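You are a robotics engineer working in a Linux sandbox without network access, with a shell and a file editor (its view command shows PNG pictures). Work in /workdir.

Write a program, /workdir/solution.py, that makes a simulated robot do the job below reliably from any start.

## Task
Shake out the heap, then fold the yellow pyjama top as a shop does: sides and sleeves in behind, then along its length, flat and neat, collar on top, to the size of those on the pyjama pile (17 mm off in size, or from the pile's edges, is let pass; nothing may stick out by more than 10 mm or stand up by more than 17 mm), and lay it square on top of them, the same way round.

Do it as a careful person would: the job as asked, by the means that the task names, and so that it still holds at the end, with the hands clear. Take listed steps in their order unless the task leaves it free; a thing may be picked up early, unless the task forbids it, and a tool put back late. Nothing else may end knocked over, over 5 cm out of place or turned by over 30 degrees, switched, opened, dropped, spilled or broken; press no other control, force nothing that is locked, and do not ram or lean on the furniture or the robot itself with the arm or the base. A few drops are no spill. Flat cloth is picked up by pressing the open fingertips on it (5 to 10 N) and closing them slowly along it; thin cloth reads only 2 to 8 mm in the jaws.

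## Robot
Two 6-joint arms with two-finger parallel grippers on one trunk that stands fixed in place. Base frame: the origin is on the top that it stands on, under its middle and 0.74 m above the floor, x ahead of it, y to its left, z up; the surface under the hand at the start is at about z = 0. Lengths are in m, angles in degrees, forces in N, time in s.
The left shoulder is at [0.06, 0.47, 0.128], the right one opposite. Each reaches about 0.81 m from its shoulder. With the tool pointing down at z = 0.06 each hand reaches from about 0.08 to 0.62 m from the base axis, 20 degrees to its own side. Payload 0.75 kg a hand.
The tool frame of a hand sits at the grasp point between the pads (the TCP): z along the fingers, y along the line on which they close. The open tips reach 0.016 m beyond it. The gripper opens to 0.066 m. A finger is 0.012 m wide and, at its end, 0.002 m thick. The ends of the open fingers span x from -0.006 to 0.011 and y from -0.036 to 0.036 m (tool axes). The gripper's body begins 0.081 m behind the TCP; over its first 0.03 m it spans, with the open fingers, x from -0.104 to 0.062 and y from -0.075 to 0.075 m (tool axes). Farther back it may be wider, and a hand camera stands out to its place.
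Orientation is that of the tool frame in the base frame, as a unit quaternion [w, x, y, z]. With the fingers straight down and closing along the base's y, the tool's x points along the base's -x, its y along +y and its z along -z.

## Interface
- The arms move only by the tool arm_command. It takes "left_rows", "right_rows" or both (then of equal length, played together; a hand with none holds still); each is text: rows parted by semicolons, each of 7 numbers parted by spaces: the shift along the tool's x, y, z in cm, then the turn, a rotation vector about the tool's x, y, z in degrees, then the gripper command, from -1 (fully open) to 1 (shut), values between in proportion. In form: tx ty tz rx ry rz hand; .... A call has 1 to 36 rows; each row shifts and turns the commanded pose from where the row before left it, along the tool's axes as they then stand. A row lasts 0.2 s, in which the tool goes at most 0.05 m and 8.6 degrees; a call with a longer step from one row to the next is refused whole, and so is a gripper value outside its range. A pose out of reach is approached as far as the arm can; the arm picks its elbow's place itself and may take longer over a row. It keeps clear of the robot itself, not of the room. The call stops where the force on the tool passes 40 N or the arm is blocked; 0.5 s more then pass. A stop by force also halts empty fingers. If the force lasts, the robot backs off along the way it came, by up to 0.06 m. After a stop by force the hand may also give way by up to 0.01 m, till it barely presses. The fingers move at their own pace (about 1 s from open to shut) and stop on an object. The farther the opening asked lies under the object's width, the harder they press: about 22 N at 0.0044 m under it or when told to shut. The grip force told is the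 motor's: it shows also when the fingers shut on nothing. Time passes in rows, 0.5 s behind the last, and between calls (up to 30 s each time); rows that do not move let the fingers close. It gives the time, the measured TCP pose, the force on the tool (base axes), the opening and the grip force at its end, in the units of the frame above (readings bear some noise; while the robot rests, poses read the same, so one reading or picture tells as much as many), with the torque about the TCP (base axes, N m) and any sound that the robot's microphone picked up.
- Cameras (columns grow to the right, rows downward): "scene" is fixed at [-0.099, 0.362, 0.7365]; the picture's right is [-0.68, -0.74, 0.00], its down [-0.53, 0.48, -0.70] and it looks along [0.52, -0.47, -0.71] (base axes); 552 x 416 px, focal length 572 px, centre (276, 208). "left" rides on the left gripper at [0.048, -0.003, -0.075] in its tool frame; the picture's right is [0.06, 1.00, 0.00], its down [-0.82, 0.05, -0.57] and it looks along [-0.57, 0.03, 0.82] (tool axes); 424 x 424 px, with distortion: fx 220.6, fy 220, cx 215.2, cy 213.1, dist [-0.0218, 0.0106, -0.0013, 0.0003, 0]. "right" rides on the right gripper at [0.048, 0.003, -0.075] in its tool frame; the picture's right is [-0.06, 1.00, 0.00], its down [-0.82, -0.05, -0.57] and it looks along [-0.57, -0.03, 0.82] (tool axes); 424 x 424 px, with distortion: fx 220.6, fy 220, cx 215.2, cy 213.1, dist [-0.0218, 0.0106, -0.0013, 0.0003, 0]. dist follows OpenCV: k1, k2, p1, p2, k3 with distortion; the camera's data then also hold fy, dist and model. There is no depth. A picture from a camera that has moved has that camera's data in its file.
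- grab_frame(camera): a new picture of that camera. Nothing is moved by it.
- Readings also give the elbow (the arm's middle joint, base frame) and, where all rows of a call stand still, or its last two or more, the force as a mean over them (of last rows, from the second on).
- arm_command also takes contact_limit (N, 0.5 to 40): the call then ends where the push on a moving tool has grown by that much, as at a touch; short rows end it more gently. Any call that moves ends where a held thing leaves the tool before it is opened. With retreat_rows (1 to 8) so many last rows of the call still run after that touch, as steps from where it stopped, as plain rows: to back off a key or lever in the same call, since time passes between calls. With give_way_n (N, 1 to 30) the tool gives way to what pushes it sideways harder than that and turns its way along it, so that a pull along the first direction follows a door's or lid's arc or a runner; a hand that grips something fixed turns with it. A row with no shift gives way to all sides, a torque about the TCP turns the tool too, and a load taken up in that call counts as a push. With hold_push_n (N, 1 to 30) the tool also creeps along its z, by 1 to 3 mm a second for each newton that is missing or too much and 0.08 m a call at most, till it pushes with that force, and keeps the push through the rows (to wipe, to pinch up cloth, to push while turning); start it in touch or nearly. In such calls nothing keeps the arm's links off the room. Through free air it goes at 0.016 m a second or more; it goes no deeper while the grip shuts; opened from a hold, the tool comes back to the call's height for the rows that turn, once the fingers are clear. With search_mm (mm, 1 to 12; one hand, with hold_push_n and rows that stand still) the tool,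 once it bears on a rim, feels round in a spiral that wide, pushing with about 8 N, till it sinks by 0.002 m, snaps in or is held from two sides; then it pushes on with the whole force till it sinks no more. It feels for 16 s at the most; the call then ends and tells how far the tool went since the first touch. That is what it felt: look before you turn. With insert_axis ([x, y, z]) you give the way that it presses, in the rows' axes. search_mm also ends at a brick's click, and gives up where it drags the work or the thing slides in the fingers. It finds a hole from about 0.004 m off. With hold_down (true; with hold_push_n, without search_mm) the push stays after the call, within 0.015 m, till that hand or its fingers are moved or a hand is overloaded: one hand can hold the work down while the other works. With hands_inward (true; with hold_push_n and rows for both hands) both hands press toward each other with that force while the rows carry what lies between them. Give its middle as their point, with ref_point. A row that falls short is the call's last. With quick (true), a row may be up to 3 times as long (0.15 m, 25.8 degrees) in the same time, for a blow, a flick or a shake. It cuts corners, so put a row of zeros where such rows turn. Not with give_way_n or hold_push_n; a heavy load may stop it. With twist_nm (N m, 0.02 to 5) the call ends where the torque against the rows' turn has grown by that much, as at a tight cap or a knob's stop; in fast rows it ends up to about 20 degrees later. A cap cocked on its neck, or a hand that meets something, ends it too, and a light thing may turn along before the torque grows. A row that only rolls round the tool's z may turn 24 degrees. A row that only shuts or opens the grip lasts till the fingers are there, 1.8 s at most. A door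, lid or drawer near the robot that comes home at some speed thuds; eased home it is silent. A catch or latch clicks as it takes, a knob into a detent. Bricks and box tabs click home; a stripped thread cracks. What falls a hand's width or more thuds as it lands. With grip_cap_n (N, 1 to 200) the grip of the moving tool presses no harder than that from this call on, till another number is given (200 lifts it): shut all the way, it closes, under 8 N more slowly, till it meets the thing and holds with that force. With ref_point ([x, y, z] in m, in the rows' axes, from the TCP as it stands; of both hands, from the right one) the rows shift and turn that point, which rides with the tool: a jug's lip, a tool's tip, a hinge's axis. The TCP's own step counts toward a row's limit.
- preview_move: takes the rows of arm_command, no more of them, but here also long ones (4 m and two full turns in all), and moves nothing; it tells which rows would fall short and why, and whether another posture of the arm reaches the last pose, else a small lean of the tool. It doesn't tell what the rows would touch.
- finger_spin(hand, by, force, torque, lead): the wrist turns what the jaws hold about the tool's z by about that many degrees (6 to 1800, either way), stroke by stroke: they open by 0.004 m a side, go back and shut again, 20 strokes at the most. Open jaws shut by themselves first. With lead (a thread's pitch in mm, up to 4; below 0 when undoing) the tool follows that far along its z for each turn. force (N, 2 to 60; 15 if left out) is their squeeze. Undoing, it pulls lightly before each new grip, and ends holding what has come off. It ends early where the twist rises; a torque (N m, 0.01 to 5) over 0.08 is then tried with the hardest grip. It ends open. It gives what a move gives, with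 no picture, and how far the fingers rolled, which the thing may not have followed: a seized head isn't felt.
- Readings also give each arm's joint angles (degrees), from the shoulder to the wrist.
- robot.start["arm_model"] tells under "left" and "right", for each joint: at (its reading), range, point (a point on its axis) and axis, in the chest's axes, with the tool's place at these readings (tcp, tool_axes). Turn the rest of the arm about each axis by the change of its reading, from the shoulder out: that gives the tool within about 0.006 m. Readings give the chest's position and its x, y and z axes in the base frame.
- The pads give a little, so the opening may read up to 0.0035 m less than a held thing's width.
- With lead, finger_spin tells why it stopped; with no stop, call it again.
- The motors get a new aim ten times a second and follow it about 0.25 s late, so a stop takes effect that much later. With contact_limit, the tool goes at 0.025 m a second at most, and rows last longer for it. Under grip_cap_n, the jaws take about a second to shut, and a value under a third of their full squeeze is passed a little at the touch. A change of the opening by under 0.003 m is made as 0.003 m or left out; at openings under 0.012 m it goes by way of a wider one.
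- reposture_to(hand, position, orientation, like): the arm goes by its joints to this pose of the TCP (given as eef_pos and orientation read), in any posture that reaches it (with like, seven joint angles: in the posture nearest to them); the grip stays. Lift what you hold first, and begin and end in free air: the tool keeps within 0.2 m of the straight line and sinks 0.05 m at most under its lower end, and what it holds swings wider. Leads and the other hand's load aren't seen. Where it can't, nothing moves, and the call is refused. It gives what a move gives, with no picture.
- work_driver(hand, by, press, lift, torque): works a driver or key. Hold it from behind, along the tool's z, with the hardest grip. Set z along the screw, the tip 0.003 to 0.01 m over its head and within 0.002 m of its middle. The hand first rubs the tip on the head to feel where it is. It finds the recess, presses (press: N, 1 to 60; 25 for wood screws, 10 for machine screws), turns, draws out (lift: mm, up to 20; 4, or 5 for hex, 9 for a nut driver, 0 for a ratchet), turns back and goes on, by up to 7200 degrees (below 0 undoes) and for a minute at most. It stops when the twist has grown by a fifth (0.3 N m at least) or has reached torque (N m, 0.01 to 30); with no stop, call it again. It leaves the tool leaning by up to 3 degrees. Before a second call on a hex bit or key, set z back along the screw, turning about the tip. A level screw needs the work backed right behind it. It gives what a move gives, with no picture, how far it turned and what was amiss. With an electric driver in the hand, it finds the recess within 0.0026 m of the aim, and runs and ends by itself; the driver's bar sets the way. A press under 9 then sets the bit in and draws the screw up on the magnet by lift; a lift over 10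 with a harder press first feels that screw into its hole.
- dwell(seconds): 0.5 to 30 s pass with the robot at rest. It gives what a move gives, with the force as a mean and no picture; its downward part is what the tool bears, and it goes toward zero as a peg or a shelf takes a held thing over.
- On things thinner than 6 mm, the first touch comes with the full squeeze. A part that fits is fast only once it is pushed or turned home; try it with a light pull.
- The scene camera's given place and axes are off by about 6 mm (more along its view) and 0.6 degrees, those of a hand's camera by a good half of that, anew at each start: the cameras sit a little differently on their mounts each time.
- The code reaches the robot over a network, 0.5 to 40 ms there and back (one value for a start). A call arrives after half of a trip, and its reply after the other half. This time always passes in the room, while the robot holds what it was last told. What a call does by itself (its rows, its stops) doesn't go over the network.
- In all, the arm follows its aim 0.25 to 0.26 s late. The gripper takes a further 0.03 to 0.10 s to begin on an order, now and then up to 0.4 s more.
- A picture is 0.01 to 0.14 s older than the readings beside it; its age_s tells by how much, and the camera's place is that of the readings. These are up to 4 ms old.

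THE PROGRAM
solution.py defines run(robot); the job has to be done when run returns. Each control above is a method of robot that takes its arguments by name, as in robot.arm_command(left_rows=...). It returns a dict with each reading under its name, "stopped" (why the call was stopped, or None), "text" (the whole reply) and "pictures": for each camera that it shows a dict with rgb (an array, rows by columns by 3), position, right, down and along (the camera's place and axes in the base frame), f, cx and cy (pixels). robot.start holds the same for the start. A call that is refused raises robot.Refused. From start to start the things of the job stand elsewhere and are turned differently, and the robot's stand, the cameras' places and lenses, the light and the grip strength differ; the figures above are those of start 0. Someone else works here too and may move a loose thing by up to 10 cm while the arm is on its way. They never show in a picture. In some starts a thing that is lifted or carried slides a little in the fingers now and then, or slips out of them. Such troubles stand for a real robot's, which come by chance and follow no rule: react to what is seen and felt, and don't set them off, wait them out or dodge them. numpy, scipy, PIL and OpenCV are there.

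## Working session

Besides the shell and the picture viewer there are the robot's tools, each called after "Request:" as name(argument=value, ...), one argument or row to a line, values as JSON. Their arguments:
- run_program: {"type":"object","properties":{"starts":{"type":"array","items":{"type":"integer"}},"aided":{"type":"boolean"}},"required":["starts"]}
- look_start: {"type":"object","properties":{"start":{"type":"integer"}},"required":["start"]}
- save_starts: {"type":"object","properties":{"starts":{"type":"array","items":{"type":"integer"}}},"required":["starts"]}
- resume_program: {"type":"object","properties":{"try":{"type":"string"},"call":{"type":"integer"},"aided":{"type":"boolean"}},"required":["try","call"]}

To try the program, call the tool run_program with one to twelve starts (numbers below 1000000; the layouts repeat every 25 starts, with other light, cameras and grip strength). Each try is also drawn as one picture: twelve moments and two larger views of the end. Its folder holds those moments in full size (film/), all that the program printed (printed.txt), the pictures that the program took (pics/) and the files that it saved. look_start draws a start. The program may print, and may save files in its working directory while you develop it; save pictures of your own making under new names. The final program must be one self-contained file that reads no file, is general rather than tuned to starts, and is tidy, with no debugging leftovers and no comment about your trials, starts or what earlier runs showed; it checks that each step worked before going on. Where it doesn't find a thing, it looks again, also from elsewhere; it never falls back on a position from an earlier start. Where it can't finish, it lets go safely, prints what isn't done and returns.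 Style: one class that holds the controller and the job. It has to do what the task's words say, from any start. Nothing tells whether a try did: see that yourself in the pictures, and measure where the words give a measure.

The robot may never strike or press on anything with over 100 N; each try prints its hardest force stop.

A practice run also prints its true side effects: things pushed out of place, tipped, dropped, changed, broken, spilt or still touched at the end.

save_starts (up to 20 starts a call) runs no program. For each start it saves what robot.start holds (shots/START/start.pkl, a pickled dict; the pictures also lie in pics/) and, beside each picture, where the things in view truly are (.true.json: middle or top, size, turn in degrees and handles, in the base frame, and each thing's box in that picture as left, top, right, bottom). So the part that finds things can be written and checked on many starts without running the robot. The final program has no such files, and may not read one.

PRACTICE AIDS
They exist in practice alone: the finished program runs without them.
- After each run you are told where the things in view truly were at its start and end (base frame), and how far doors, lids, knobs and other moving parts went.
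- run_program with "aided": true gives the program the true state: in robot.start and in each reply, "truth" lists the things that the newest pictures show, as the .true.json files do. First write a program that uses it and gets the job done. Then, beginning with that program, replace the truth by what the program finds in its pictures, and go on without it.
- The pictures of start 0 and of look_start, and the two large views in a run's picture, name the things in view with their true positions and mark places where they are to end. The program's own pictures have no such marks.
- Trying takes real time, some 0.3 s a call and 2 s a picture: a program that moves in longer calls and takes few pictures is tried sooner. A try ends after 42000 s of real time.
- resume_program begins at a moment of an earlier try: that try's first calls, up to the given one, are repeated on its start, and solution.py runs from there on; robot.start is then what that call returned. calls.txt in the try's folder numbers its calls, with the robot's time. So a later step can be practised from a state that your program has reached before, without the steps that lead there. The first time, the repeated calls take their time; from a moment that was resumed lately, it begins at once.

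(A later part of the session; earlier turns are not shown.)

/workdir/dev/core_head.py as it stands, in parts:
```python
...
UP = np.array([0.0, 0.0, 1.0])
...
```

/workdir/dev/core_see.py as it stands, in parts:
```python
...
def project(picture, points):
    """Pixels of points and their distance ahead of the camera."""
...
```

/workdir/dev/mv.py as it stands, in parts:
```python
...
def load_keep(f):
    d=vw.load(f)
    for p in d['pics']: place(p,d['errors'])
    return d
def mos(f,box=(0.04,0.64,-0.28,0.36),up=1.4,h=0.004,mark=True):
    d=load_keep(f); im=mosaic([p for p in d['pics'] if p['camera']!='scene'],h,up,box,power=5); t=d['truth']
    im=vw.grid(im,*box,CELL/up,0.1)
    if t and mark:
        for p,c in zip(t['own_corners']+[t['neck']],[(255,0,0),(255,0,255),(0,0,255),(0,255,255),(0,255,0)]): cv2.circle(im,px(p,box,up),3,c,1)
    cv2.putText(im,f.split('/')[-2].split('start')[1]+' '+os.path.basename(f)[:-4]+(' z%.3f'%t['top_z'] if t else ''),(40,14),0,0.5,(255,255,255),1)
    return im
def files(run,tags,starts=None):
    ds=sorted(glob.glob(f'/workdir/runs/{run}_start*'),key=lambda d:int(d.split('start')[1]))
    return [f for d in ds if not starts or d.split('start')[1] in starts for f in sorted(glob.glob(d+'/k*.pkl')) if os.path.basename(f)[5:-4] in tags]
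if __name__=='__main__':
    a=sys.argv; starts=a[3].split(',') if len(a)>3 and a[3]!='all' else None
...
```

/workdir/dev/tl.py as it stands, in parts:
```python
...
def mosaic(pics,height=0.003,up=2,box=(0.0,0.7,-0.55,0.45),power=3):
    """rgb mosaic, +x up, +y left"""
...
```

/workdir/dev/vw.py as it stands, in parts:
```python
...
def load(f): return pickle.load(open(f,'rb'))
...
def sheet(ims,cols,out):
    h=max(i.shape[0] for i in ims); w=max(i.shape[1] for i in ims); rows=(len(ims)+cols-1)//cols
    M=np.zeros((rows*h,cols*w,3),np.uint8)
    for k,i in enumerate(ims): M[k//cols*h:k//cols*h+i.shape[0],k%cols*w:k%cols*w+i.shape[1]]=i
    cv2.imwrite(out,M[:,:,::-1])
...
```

View /workdir/pics/v.png

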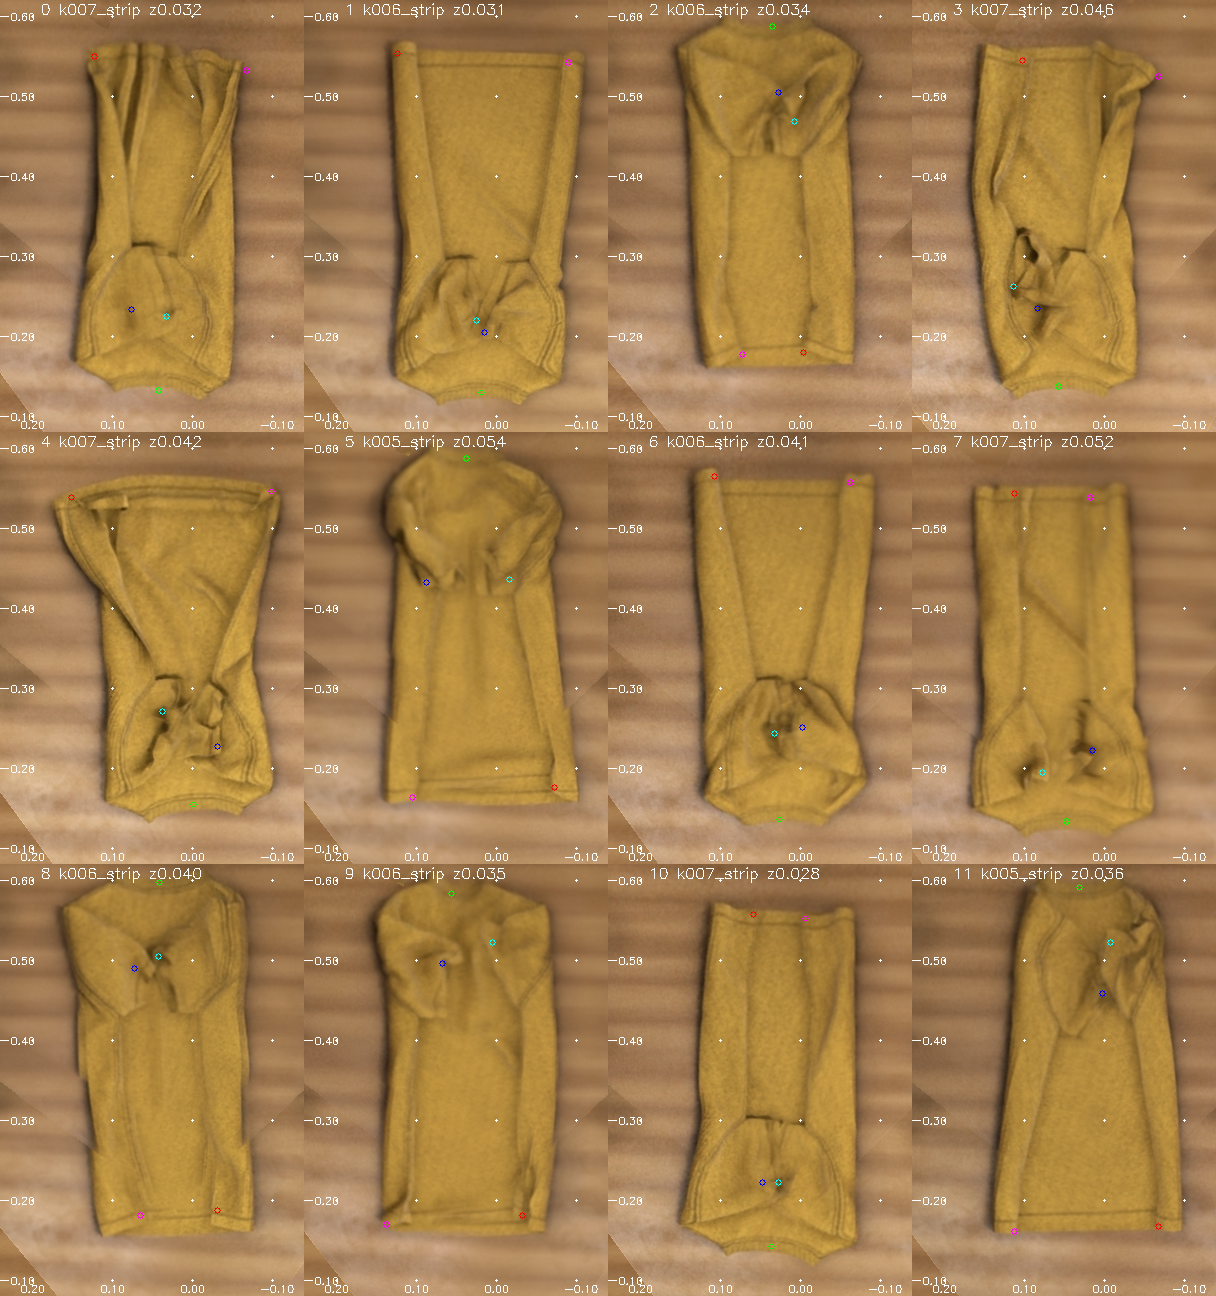

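```bash
cd /workdir; ls runs/011_start10 runs/011_start2 | tr '\n' ' '; python3 - <<'E'
exec(open('/workdir/dev/mv.py').read().split("if __name__")[0])
fs=files('011',['lay3','corners','strip','pack'],['10'])
vw.sheet([mos(f,(0.08,0.62,-0.24,0.32),up=2.2) for f in fs],2,'/workdir/pics/v.png')
E
```

```text
runs/011_start10: calls.txt film film.png k001_pile.pkl k002_heap.pkl k003_lay1.pkl k004_lay2.pkl k005_lay3.pkl k006_corners.pkl k007_strip.pkl k008_g_len_up.pkl k009_pack.pkl k010_g_pack_up.pkl k011_g_pack_over.pkl k012_g_pack_down.pkl k013_final.pkl log.txt pics printed.txt solution.py  runs/011_start2: calls.txt film film.png k001_pile.pkl k002_heap.pkl k003_lay1.pkl k004_lay2.pkl k005_corners.pkl k006_strip.pkl k007_g_len_up.pkl k008_pack.pkl k009_g_pack_up.pkl k010_g_pack_over.pkl k011_g_pack_down.pkl k012_final.pkl log.txt pics printed.txt solution.py 
```

View /workdir/pics/v.png

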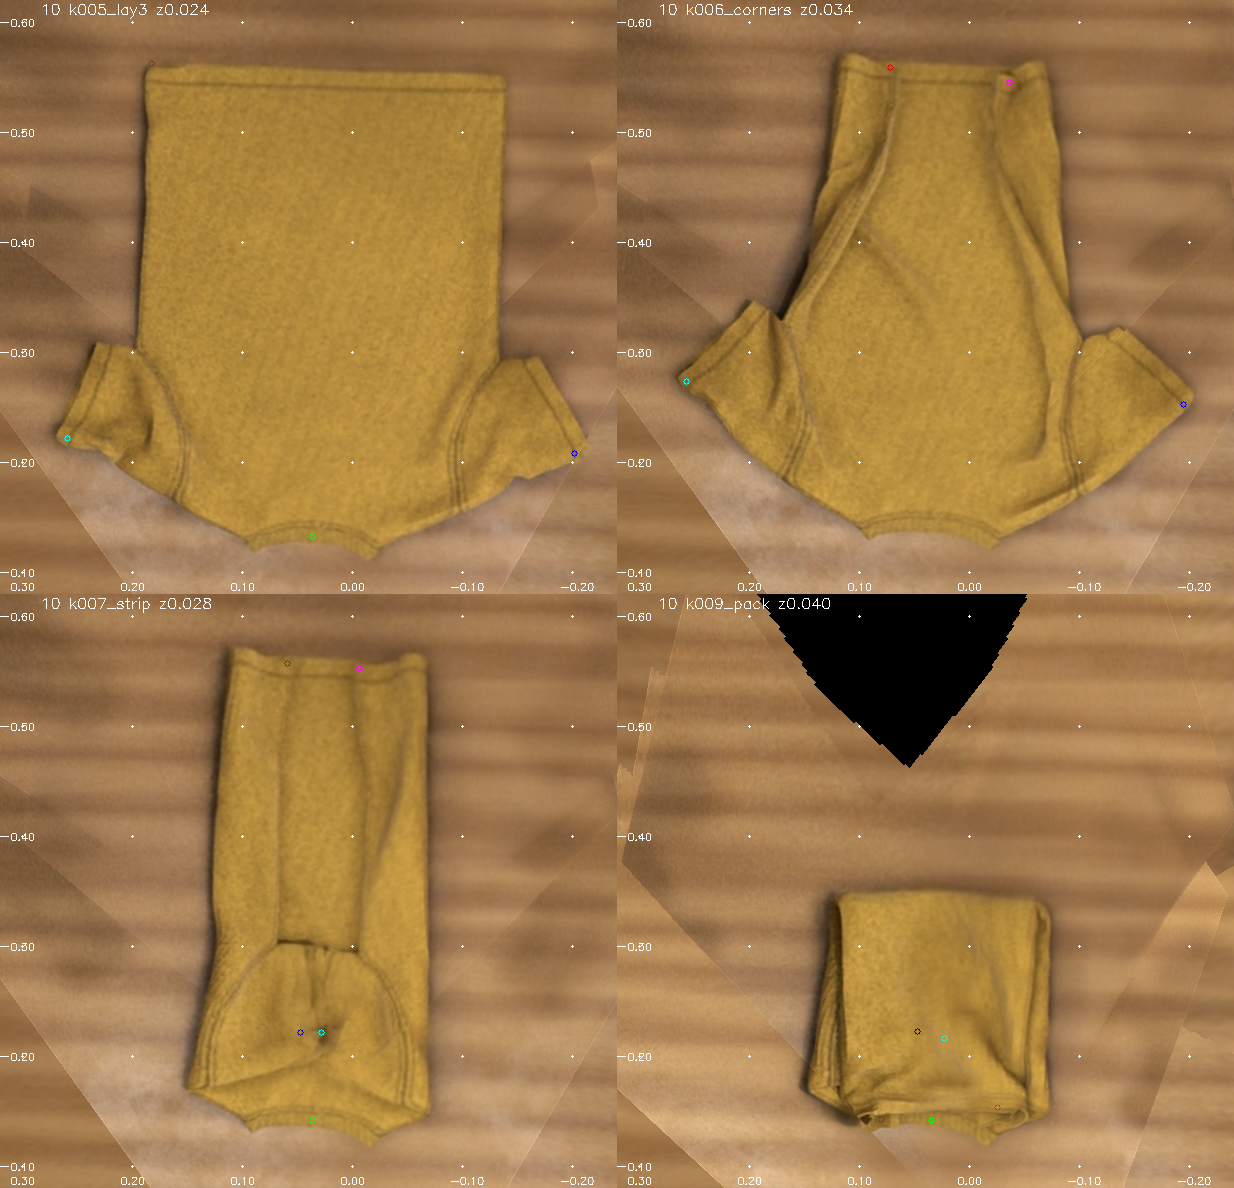

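```bash
cd /workdir; cat dev/tl.py | head -30; cat > dev/hm.py <<'E'
"""hm.py run tags starts cols: height maps"""
exec(open('/workdir/dev/mv.py').read().split("if __name__")[0])
import time
def heights(pictures, box, zs, cell=0.001):
    xs, ys = np.arange(box[0], box[1], cell), np.arange(box[2], box[3], cell)
    grid = np.stack([*np.meshgrid(xs, ys, indexing='ij'), np.zeros((len(xs), len(ys)))], -1)
    greys = []
    for p in pictures:
        g = np.log(p['rgb'][..., :2].astype(np.float32).mean(2) + 8)
        g = cv2.GaussianBlur(g, (0, 0), 0.6) - cv2.GaussianBlur(g, (0, 0), 4)
        greys.append(np.dstack([g, p['layers'][..., 3]]))
    scores = []
    for z in zs:
        tot = 0; n = 0; sq = 0
        for p, g in zip(pictures, greys):
            w = cv2.remap(g, project(p, grid + z * UP)[0], None, cv2.INTER_LINEAR)
            ok = (w[..., 1] > 0.99).astype(np.float32); a = w[..., 0] * ok
            a = a / np.sqrt(cv2.GaussianBlur(a * a, (0, 0), 5) + 2e-5)
            tot = tot + a; sq = sq + a * a; n = n + ok
        scores.append(cv2.GaussianBlur((tot * tot - sq) / np.maximum(n * (n - 1), 1), (0, 0), 4))
    scores = np.array(scores)
    return np.array(zs)[scores.argmax(0)], scores.max(0)
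if __name__ == '__main__':
    a = sys.argv; ims = []; box = eval(a[5]) if len(a) > 5 else (0.09, 0.39, -0.11, 0.19)
    for f in files(a[1], a[2].split(','), None if a[3] == 'all' else a[3].split(',')):
        d = load_keep(f); t0 = time.time()
        H, S = heights(d['pics'], box, np.arange(-0.004, 0.06, 0.001))
        im = cv2.applyColorMap(np.clip(H / 0.05 * 255, 0, 255).astype('u1'), cv2.COLORMAP_TURBO)[::-1, ::-1, ::-1].copy()
        im[S[::-1, ::-1] < 0.12] //= 3
        m = mosaic(d['pics'], 0.015, 2, box, power=5)
        cv2.putText(im, f.split('/')[-2].split('start')[1] + ' z%.3f' % d['truth']['top_z'], (4, 14), 0, 0.5, (255, 255, 255), 1)
        for k in range(6): cv2.rectangle(im, (10 + 20 * k, 285), (30 + 20 * k, 295), tuple(int(c) for c in cv2.applyColorMap(np.uint8([[min(255, 51 * k)]]), cv2.COLORMAP_TURBO)[0, 0, ::-1]), -1)
        ims += [cv2.resize(m, im.shape[1::-1]), im]
        print(f[-30:], round(time.time() - t0, 1), H[S > 0.2].max().round(3), np.median(S).round(2))
    vw.sheet(ims, int(a[4]), '/workdir/pics/v.png')
E
python3 dev/hm.py 011 strip,pack 10,6,7 4
```

```text
"""offline helpers"""
import sys,glob,pickle,os,numpy as np,cv2,time
sys.path.insert(0,'/workdir/dev'); import vw
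for _f in ('core_head','core_cam','core_see'): exec(open(f'/workdir/dev/{_f}.py').read())
def old_picture(f):
    d=vw.load(f); p=dict(d['pic']); p['camera']=d['cam']; p['axes']=camera_axes(p); p['position']=np.asarray(p['position'],float)
    if d['cam']!='scene': p['joints']=np.array(d['read'][d['cam']+'_joint angles'])[[0,1,3,4,5,6]]*JOINT_SIGN[d['cam']]
    p['tag']=d['tag']; p['truth']=d.get('truth'); return p
def place(p,errors):
    p['place'],p['view']=corrected_camera(p,errors[p['camera']]); p['layers']=colour_layers(p); return p
def mosaic(pics,height=0.003,up=2,box=(0.0,0.7,-0.55,0.45),power=3):
    """rgb mosaic, +x up, +y left"""
    x0,x1,y0,y1=box; res=CELL/up
    X,Y=np.meshgrid(np.arange(x1,x0,-res),np.arange(y1,y0,-res),indexing='ij'); P=np.stack([X,Y,np.full(X.shape,height)],-1)
    acc=np.zeros(X.shape+(3,),'f4'); W=np.zeros(X.shape,'f4')
    for p in pics:
        uv,d=project(p,P); ok=cv2.remap(p['layers'][...,3].copy(),uv,None,cv2.INTER_LINEAR)>0.99
        im=cv2.remap(p['rgb'],uv,None,cv2.INTER_CUBIC).astype('f4')
        m=(p['layers'][...,0]>0.8)&(p['layers'][...,3]>0)
        g=np.array([175,135,60])/np.median(p['rgb'][m],0) if m.sum()>500 else 1.0
        st=(p['place'][2]-height)/np.linalg.norm(P-p['place'],axis=2)
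        w=np.minimum(cv2.distanceTransform(ok.astype('u1'),cv2.DIST_L2,3)/15,1)*(np.clip(st-0.35,0,1)**2/d**2)**power
        acc+=im*g*w[...,None]; W+=w
    return np.clip(acc/(W[...,None]+1e-12),0,255).astype('u1')
def px(p,box,up=2): return int(round((box[3]-p[1])/CELL*up)),int(round((box[1]-p[0])/CELL*up))
def show_mask(m): return np.ascontiguousarray(m[::-1,::-1])
runs/011_start6/k006_strip.pkl 2.0 0.059 0.69
/runs/011_start6/k008_pack.pkl 1.3 0.059 0.67
runs/011_start7/k007_strip.pkl 1.4 0.059 0.54
/runs/011_start7/k009_pack.pkl 1.4 0.059 0.59
uns/011_start10/k007_strip.pkl 1.5 0.059 0.73
runs/011_start10/k009_pack.pkl 1.4 0.059 0.68
```

View /workdir/pics/v.png

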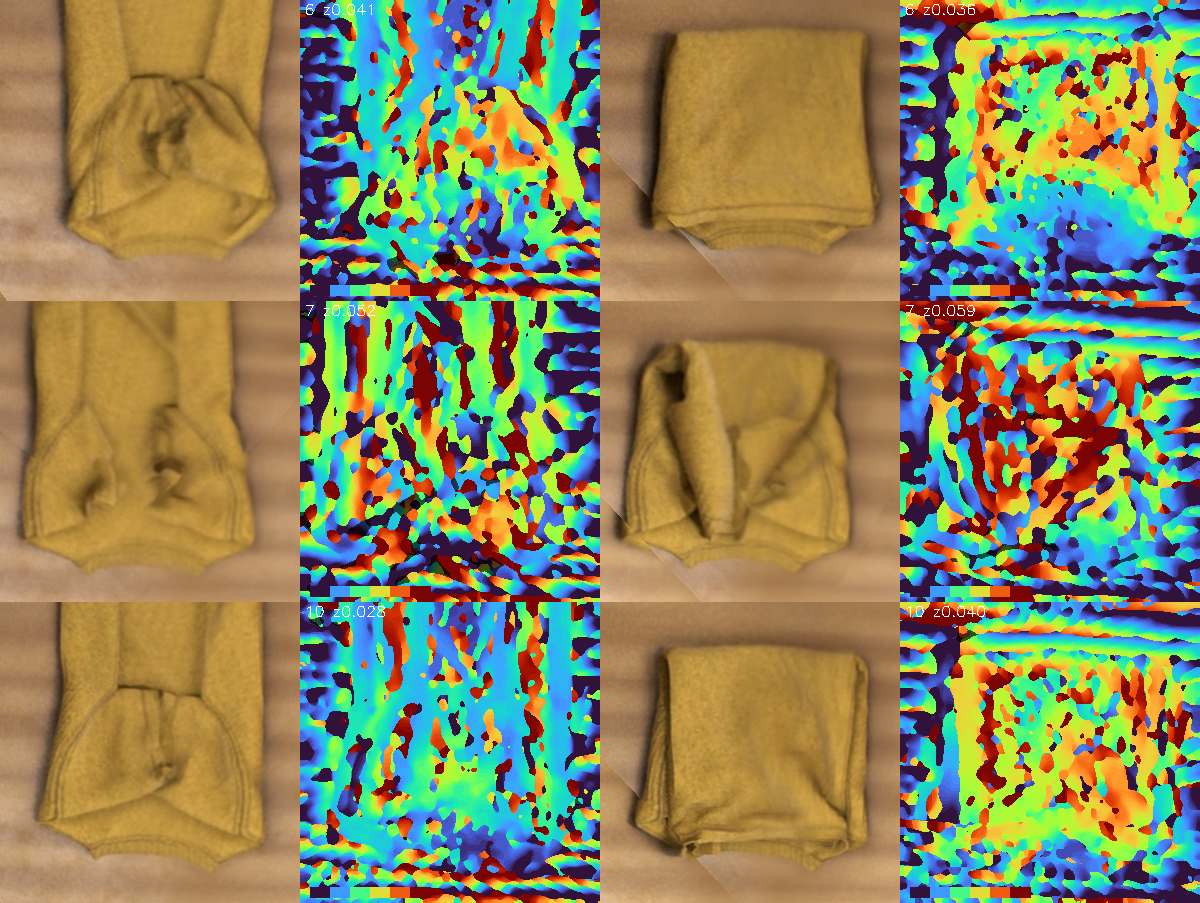

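```bash
cd /workdir; python3 - <<'E'
s=open('dev/hm.py').read()
s=s.replace("cv2.GaussianBlur(g, (0, 0), 0.6) - cv2.GaussianBlur(g, (0, 0), 4)","cv2.GaussianBlur(g, (0, 0), 0.7) - cv2.GaussianBlur(g, (0, 0), 1.6)")
s=s.replace("(0, 0), 5) + 2e-5)","(0, 0), 3) + 2e-6)").replace("(0, 0), 4))\n    scores","(0, 0), 6))\n    scores")
s=s.replace("S[::-1, ::-1] < 0.12","S[::-1, ::-1] < 0.06")
open('dev/hm.py','w').write(s)
E
python3 dev/hm.py 011 strip,pack 10,6,7 4; cp pics/v.png pics/v1.png
python3 - <<'E'
exec(open('/workdir/dev/mv.py').read().split("if __name__")[0])
ims=[]
for f in files('011',['strip'],['10','6','7']):
    d=load_keep(f)
    for p in [d['pics'][k] for k in (0,1,4,5)]:
        c=project(p,np.array([[0.225,0.035,0.02]]))[0][0]
        im=cv2.getRectSubPix(p['rgb'],(150,150),tuple(map(float,c)))
        im=np.clip(im*min(2.2,220/np.percentile(im,97)),0,255).astype('u1')
        ims.append(cv2.resize(im[::-1,::-1],None,fx=2,fy=2,interpolation=cv2.INTER_CUBIC))
vw.sheet(ims,4,'/workdir/pics/v.png')
E
```

```text
runs/011_start6/k006_strip.pkl 2.1 0.059 0.42
/runs/011_start6/k008_pack.pkl 1.4 0.059 0.38
runs/011_start7/k007_strip.pkl 1.4 0.059 0.25
/runs/011_start7/k009_pack.pkl 1.4 0.059 0.29
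uns/011_start10/k007_strip.pkl 1.4 0.059 0.47
runs/011_start10/k009_pack.pkl 1.2 0.059 0.36
```

View /workdir/pics/v1.png

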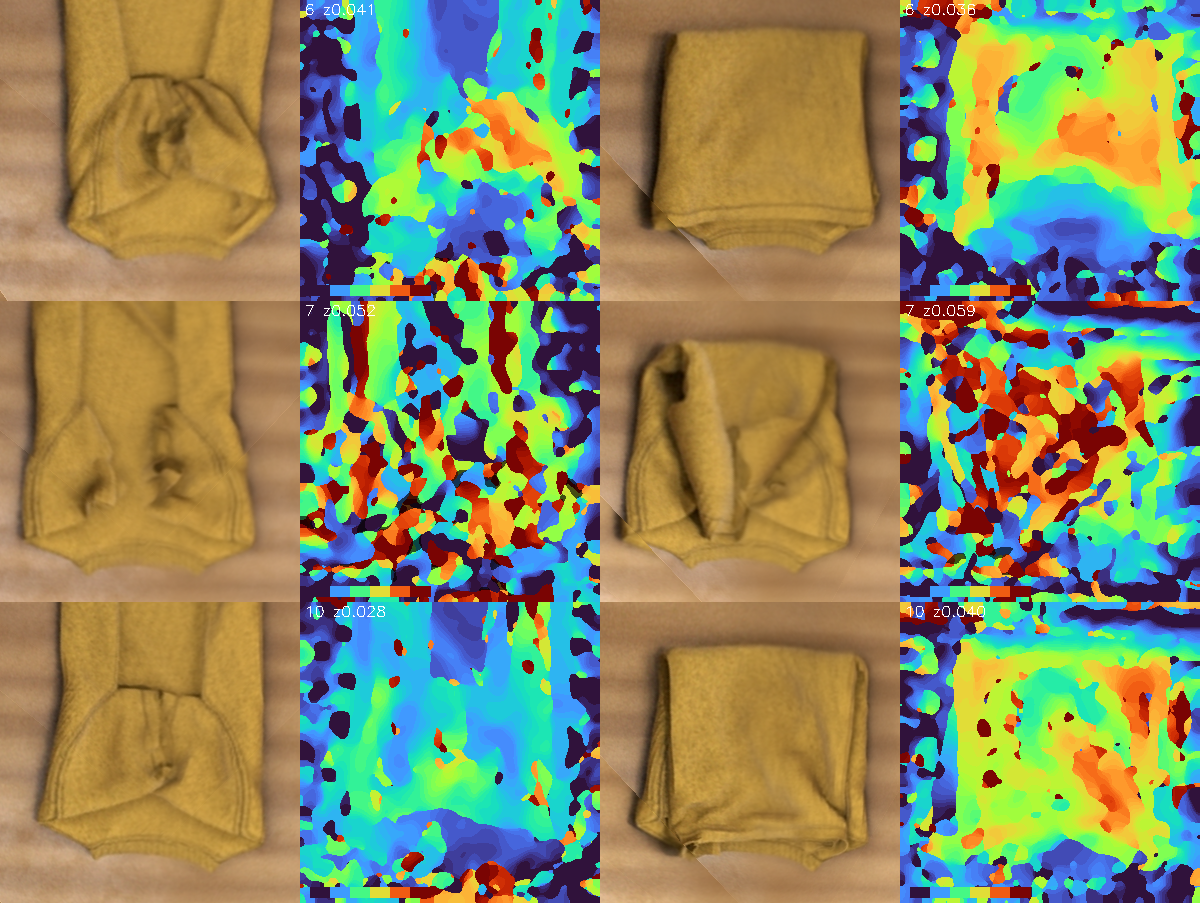

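View /workdir/pics/v.png

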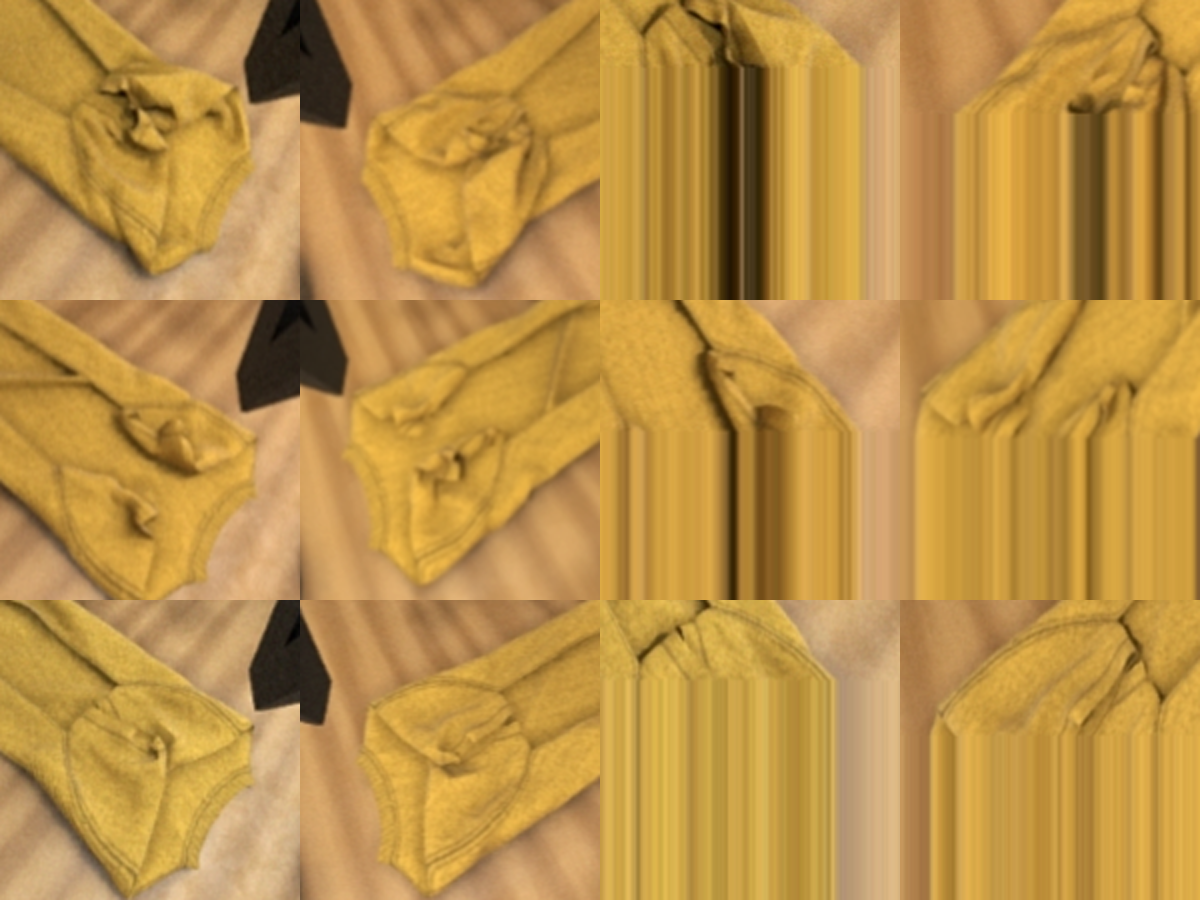

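```bash
cd /workdir; python3 - <<'E'
exec(open('/workdir/dev/mv.py').read().split("if __name__")[0])
fs=[files('011',['lay2','lay3'],[str(s)])[-1] for s in range(12)]
vw.sheet([mos(f,(0.08,0.64,-0.24,0.34),up=1.1,mark=False) for f in fs],4,'/workdir/pics/v.png')
E
grep -h " end " runs/011_start{0,2,5,8,9,11}/log.txt | cut -c1-200
```

```text
[106.7 494 #92] end {'middle': array([0.4986, 0.015 , 0.    ]), 'heading': 174.30941553256991, 'width': 0.3235816458438822, 'fit': 0.9910274} 0.0
[136.9 760 #111] end {'middle': array([0.1674, 0.0212, 0.    ]), 'heading': -0.6733441769598585, 'width': 0.3283833525276395, 'fit': 0.99958825, 'length': 0.4391121073801758} 0.002536
[174.9 1073 #131] end {'middle': array([0.5632, 0.0241, 0.    ]), 'heading': 178.79694947770213, 'width': 0.32343896456828225, 'fit': 0.9984128, 'length': 0.44338213868985754} 0.0
[110.2 660 #92] end {'middle': array([0.4891, 0.0152, 0.    ]), 'heading': -178.76135268131884, 'width': 0.32586967577229753, 'fit': 0.9889131} 0.0026119999999999997
[144.7 1015 #111] end {'middle': array([0.168 , 0.0309, 0.    ]), 'heading': 1.138561005783913, 'width': 0.3196984646887583, 'fit': 0.99946445, 'length': 0.44019196353229456} 0.0
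[112.0 731 #92] end {'middle': array([0.4914, 0.0063, 0.    ]), 'heading': 178.96449458761344, 'width': 0.32009132555598596, 'fit': 0.9897908} 0.002544
[150.5 1083 #111] end {'middle': array([0.1562, 0.0293, 0.    ]), 'heading': -0.6458668969563917, 'width': 0.31391448852860304, 'fit': 0.99383956, 'length': 0.4502986821164451} 0.0
[102.6 534 #92] end {'middle': array([0.5171, 0.0593, 0.    ]), 'heading': -174.6818461257754, 'width': 0.320294413881291, 'fit': 0.994365} 0.002484
[132.9 820 #111] end {'middle': array([0.1693, 0.0263, 0.    ]), 'heading': 2.551236812771208, 'width': 0.3207822670168908, 'fit': 0.9824788, 'length': 0.4524772652455524} 0.0
[114.9 796 #92] end {'middle': array([0.4849, 0.0192, 0.    ]), 'heading': -179.33301812559716, 'width': 0.3103538126002299, 'fit': 0.99125534} 0.002052
[148.5 1077 #111] end {'middle': array([0.1578, 0.03  , 0.    ]), 'heading': 0.29922049552592966, 'width': 0.2974069814022076, 'fit': 0.9911269, 'length': 0.43947839986956866} 0.0
[111.6 602 #92] end {'middle': array([0.5145, 0.0628, 0.    ]), 'heading': -174.81597115167347, 'width': 0.32203564769221993, 'fit': 0.9969561} 0.00266
[150.5 964 #111] end {'middle': array([0.1566, 0.0284, 0.    ]), 'heading': -1.0201059336959588, 'width': 0.319481402595305, 'fit': 0.9984706, 'length': 0.44510995288993394} 0.0
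```

View /workdir/pics/v.png

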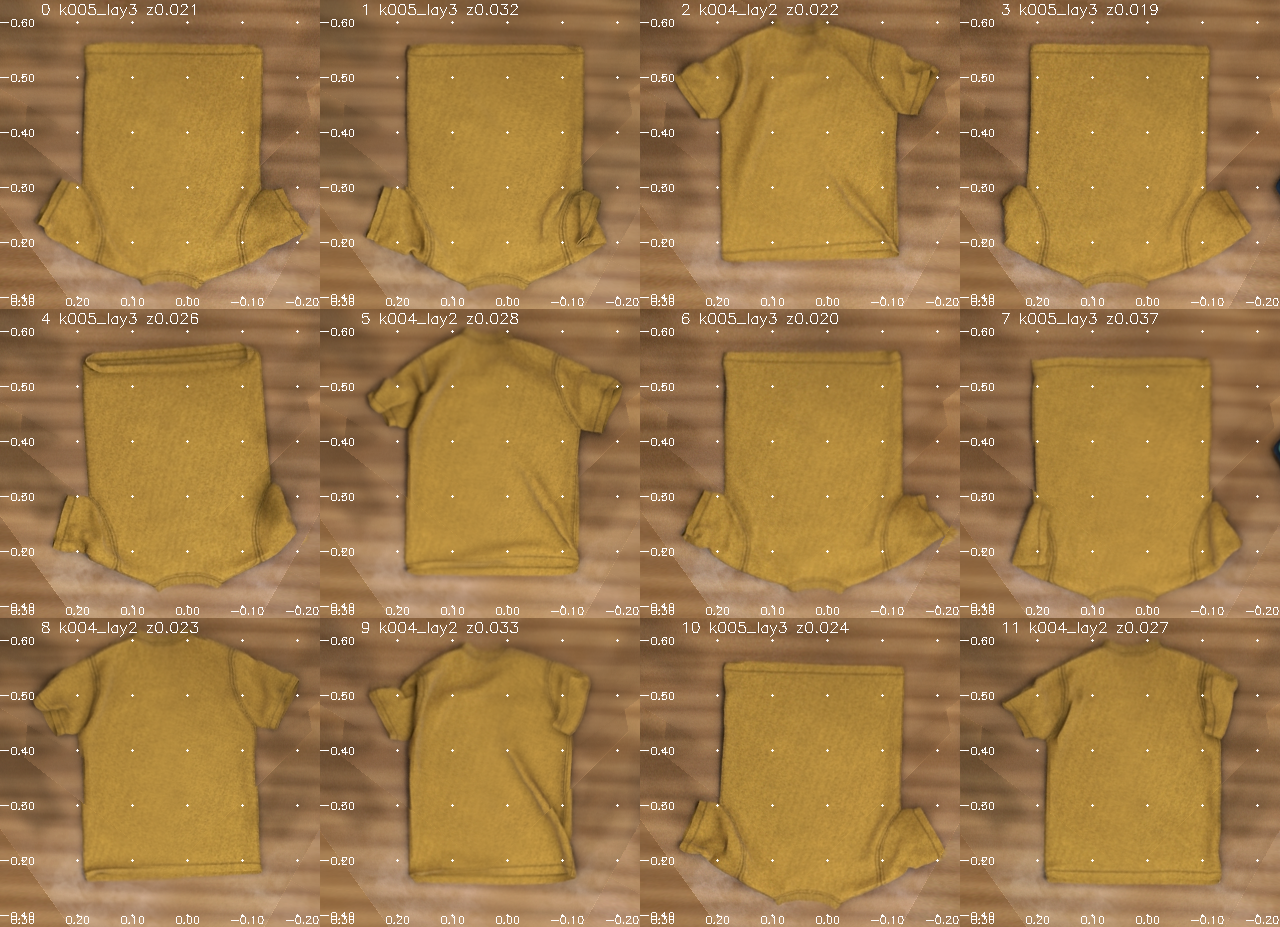

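```bash
cd /workdir; python3 - <<'E'
exec(open('/workdir/dev/mv.py').read().split("if __name__")[0])
ims=[]
for s in '1347':
    for tag,box in (('lay1',(0.12,0.38,-0.24,0.32)),('lay2',(0.38,0.64,-0.24,0.32)),('lay3',(0.1,0.36,-0.24,0.32))):
        ims.append(mos(files('011',[tag],[s])[0],box,up=1.7,h=0.008))
vw.sheet(ims,3,'/workdir/pics/v.png')
E
```

```text
(no output)
```

View /workdir/pics/v.png

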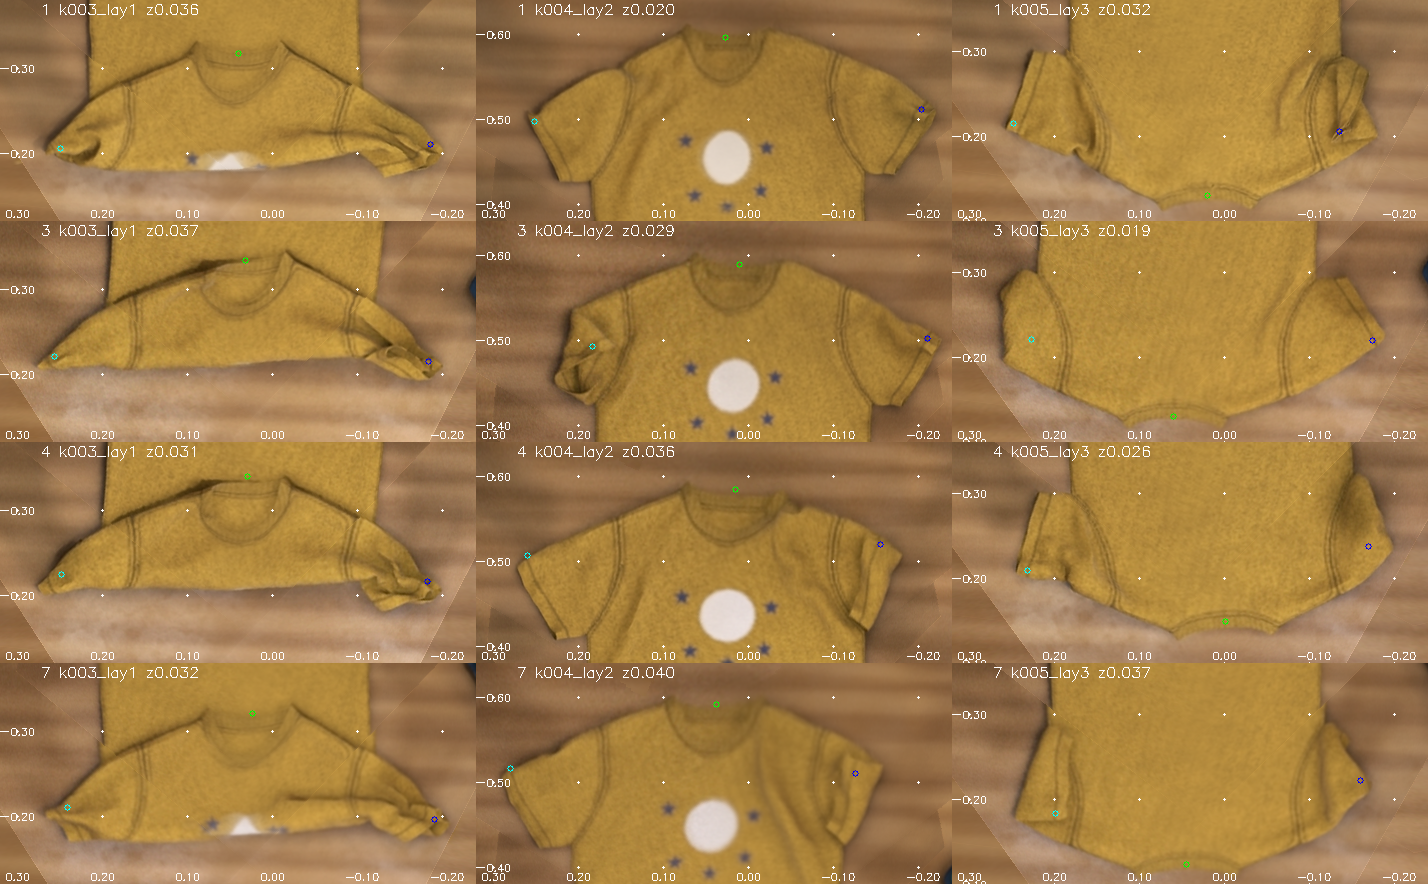

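```bash
cd /workdir; grep -n -A14 "PINCH corner" runs/011_start10/log.txt | head -24 | cut -c1-200; echo; grep -n "pile\|shift\| r \[0.[01]" runs/012_start3/log.txt | cut -c1-170 | tail -22 | head -14; python3 - <<'E'
import glob,json
out=[]
for n in range(25):
    for f in glob.glob(f'/workdir/shots/{n}/pics/*.true.json'):
        t=[t for t in json.load(open(f))['things'] if 'folded' in t['name'] and t['centre'][2]>0.025]
        if t: out.append((n,round(t[0]['centre'][0],3),round(t[0]['centre'][1],3),round(t[0]['yaw']+90))); break
print(out); json.dump(out,open('/workdir/dev/piles.json','w'))
E
```

```text
101:[190.0 1180 #138] PINCH corner right (0.026, 0.04, 1, 4, 7) 0 0.0021
102-[191.9 1202 #139]    6  r [ 0.496 -0.034  0.007] e[-1. -1. -5.] F[-1.9, -2.8, 2.8] g0.0021 
103-[193.9 1224 #140]    5  r [ 0.498 -0.016  0.099] e[  1.  -2. -33.] F[3.1, 3.3, 0.0] g0.0281 
104-[196.4 1230 #141]    10  l [0.331 0.32  0.323] e[ 3.  1. -6.] F[0.6, 0.4, 0.0] g0.0658 r [ 0.334 -0.318  0.321] e[ 6.  1. -7.] F[3.1, -0.1, 1.6] g0.066 
105-[197.2 1231 #142]   settle right [ 6.  1. -7.] [ 5. -0. -8.] None
106-[199.1 1233 #143]    7  l [0.499 0.186 0.123] e[-5.  3. -8.] F[-3.7, 2.0, -1.6] g0.0398 
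107-[200.2 1234 #144]    3  l [0.503 0.184 0.027] e[-1.  2. -3.] F[1.1, -0.5, 1.5] g0.0398 
108-[201.3 1240 #145]    3  l [0.503 0.184 0.002] e[-1.  1. -1.] F[0.3, 0.8, 10.4] g0.04 
109-[204.7 1296 #146]    13 {'hold_push_n': 7, 'insert_axis': [0.0, 0.0698, 0.9976]} l [0.504 0.166 0.003] e[ 0.  4. -0.] F[-6.0, 4.4, 8.6] g0.0021 
110:[204.7 1296 #146] PINCH corner left (0.026, 0.04, 1, 4, 7) 0 0.0021
111-[206.4 1324 #147]    6  l [0.499 0.086 0.006] e[-2.  4. -6.] F[-7.0, 6.2, -0.2] g0.0021 
112-[208.4 1352 #148]    5  l [0.5   0.064 0.105] e[  1.   1. -27.] F[6.4, -5.8, 2.3] g0.0281 
113-[210.7 1357 #149]    9  l [0.237 0.19  0.358] e[ 7. -7. -6.] F[1.8, -2.8, 3.4] g0.066 r [ 0.232 -0.139  0.36 ] e[ 2. -1. -4.] F[-1.4, -4.3, -5.7] g0.066 
114-[212.0 1359 #152]    3  l [0.318 0.193 0.366] e[-1.  1.  0.] F[1.6, -1.1, 1.6] g0.066 r [ 0.323 -0.13   0.353] e[  4.   4. -13.] F[4.4, 3.5, 3.4] g0.066 
115-[213.3 1361 #155]    3  l [0.406 0.192 0.363] e[-2. -3. -2.] F[-5.0, 2.4, -6.5] g0.066 r [ 0.393 -0.145  0.353] e[-1.  1. -7.] F[-4.4, -4.0, -5.2] g0.066 
116-[213.3 1362 #157] KEEP 6 corners {'centre': [0.345, 0.027, 0.006], 'corners': [[0.126, -0.019, 0.002], [0.268, -0.2, 0.009], [0.572, 0.119, 0.008], [0.284, 0.263, 0.007]], 'top_z': 0.034, 'own_cor
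117-[213.3 1362 #157] cuff [0.2925 0.2335]
118-[215.1 1363 #158]    5  l [0.333 0.321 0.325] e[ 5.  1. -3.] F[2.8, 0.7, 1.9] g0.066 r [ 0.334 -0.318  0.321] e[ 6.  1. -7.] F[3.1, -0.4, 1.9] g0.066 
119-[215.9 1363 #159]   settle left [ 5.  1. -3.] [ 5.  1. -7.] None
120-[218.2 1365 #160]    7  r [ 0.273 -0.193  0.132] e[ 2. -1.  2.] F[0.5, -0.1, 1.7] g0.04 
121-[219.3 1366 #161]    3  r [ 0.272 -0.193  0.03 ] e[ 0. -1. -0.] F[0.3, 0.1, 0.8] g0.04 
122-[220.5 1371 #162]    3  r [ 0.272 -0.193  0.003] e[ 1. -0.  0.] F[-0.5, -0.2, 6.7] g0.04 
123-[228.4 1467 #163]    13 {'hold_push_n': 7, 'insert_axis': [0.0, -0.0698, 0.9976]} r [ 0.273 -0.174  0.004] e[ 1. -2.  1.] F[-2.3, -3.7, 8.8] g0.0031 
124-[228.4 1467 #163] PINCH cuff right (0.026, 0.04, 1, 4, 7) 0 0.0031

34:[66.4 66 #64] KEEP 1 pile {'centre': [0.288, 0.057, 0.032], 'corners': [[0.187, 0.108, 0.004], [0.336, -0.06, 0.008], [0.386, 0.013, 0.002], [0.217, 0.157, 0.004]], 't
35:[66.4 67 #64] pile {'middle': array([ 0.1717, -0.4169,  0.    ]), 'heading': 31.761758727836423, 'width': 0.17536227096209486, 'fit': 0.970699, 'length': 0.21645548876
36:[66.4 67 #64] shift (0.41973995738655856, 0.07999999999999985, 0.08, 0.7099739957386558)
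51:[88.3 88 #87] KEEP 4 pile {'centre': [0.288, 0.057, 0.032], 'corners': [[0.187, 0.108, 0.004], [0.336, -0.06, 0.008], [0.386, 0.013, 0.002], [0.217, 0.157, 0.004]], 't
52:[88.3 88 #87] pile {'middle': array([ 0.1315, -0.361 ,  0.    ]), 'heading': 34.307625122772095, 'width': 0.1795483284400042, 'fit': 0.9451006, 'length': 0.22391321170
62:[104.8 101 #102] KEEP 6 pile {'centre': [0.288, 0.057, 0.032], 'corners': [[0.187, 0.108, 0.004], [0.336, -0.06, 0.008], [0.386, 0.013, 0.002], [0.217, 0.157, 0.004]],
63:[104.8 101 #102] pile {'middle': array([ 0.132 , -0.3612,  0.    ]), 'heading': 34.848202320218434, 'width': 0.1741067933441495, 'fit': 0.9805287, 'length': 0.21568655
[(0, 0.374, -0.37, 2), (1, 0.317, -0.428, 15), (2, 0.385, -0.43, 21), (3, 0.266, -0.358, 31), (4, 0.457, -0.412, -27), (5, 0.359, -0.411, 13), (6, 0.373, -0.425, 0), (7, 0.347, -0.354, 29), (8, 0.44, -0.411, 1), (9, 0.285, -0.353, -2), (10, 0.398, -0.376, 15), (11, 0.462, -0.45, 3), (12, 0.358, -0.369, -15), (13, 0.468, -0.336, 32), (14, 0.287, -0.399, 20), (15, 0.39, -0.343, -14), (16, 0.382, -0.382, -16), (17, 0.294, -0.362, -13), (18, 0.442, -0.394, -12), (19, 0.421, -0.375, -17), (20, 0.455, -0.344, -28), (21, 0.451, -0.42, 34), (22, 0.453, -0.348, -7), (23, 0.455, -0.416, -23), (24, 0.406, -0.387, 19)]
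```

```bash
cd /workdir
sed -n 37,50p runs/012_start3/log.txt | cut -c1-150
```

```text
[69.8 69 #65]    13  r [ 0.333 -0.47   0.143] e[0. 1. 4.] F[0.5, 0.5, 1.9] g0.0659 
[71.3 70 #66]    5  r [ 0.336 -0.471  0.013] e[3. 0. 4.] F[1.0, -0.1, 1.3] g0.0659 
[73.8 74 #67]    10  r [ 0.276 -0.381  0.007] e[ 1. -2. -2.] F[4.2, -0.3, -1.5] g0.0659 
[73.8 75 #70] KEEP 2 g_pushed {'centre': [0.288, 0.057, 0.032], 'corners': [[0.187, 0.108, 0.004], [0.336, -0.06, 0.008], [0.386, 0.013, 0.002], [0.21
[75.3 76 #71]    4  r [ 0.29  -0.403  0.132] e[-2.  1. -7.] F[-0.1, 1.1, -2.8] g0.0659 
[78.4 78 #72]    13  r [ 0.094 -0.37   0.139] e[ 0.  2. -0.] F[0.7, 2.2, 1.2] g0.0659 
[79.2 79 #73]    5  r [ 0.095 -0.372  0.119] e[ -0.   1. 109.] F[0.8, 1.6, 2.4] g0.0659 
[81.7 81 #74]    10  r [ 0.183 -0.318  0.115] e[ -4.  -1. 105.] F[-2.6, -1.8, -1.8] g0.0659 
[81.7 82 #77] KEEP 3 g_pushed {'centre': [0.288, 0.057, 0.032], 'corners': [[0.187, 0.108, 0.004], [0.336, -0.06, 0.008], [0.386, 0.013, 0.002], [0.21
[83.2 83 #78]    4  r [ 0.157 -0.331  0.244] e[ -3.   0. 105.] F[-0.4, -1.6, -2.1] g0.0659 
[83.2 83 #78] expected [ 0.2912 -0.2489  0.    ]
[86.1 85 #79]    10  l [ 0.227 -0.033  0.298] e[21. 22.  4.] F[-2.0, 5.4, -3.6] g0.0659 r [ 0.203 -0.399  0.386] e[-6. 14. 92.] F[-2.2, 0.3, -4.3] g0.
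[87.3 86 #82]    2  l [ 0.28  -0.051  0.281] e[ 23.  16. -15.] F[2.2, -5.1, 2.2] g0.0659 r [ 0.254 -0.395  0.388] e[-8. 16. 92.] F[-2.3, 0.2, -3.9] g0
[88.3 88 #85]    2  l [ 0.32  -0.028  0.291] e[19. 21. -4.] F[-1.9, 4.7, -3.6] g0.0659 r [ 0.306 -0.396  0.389] e[-8. 16. 93.] F[-1.9, -0.1, -3.6] g0.
```

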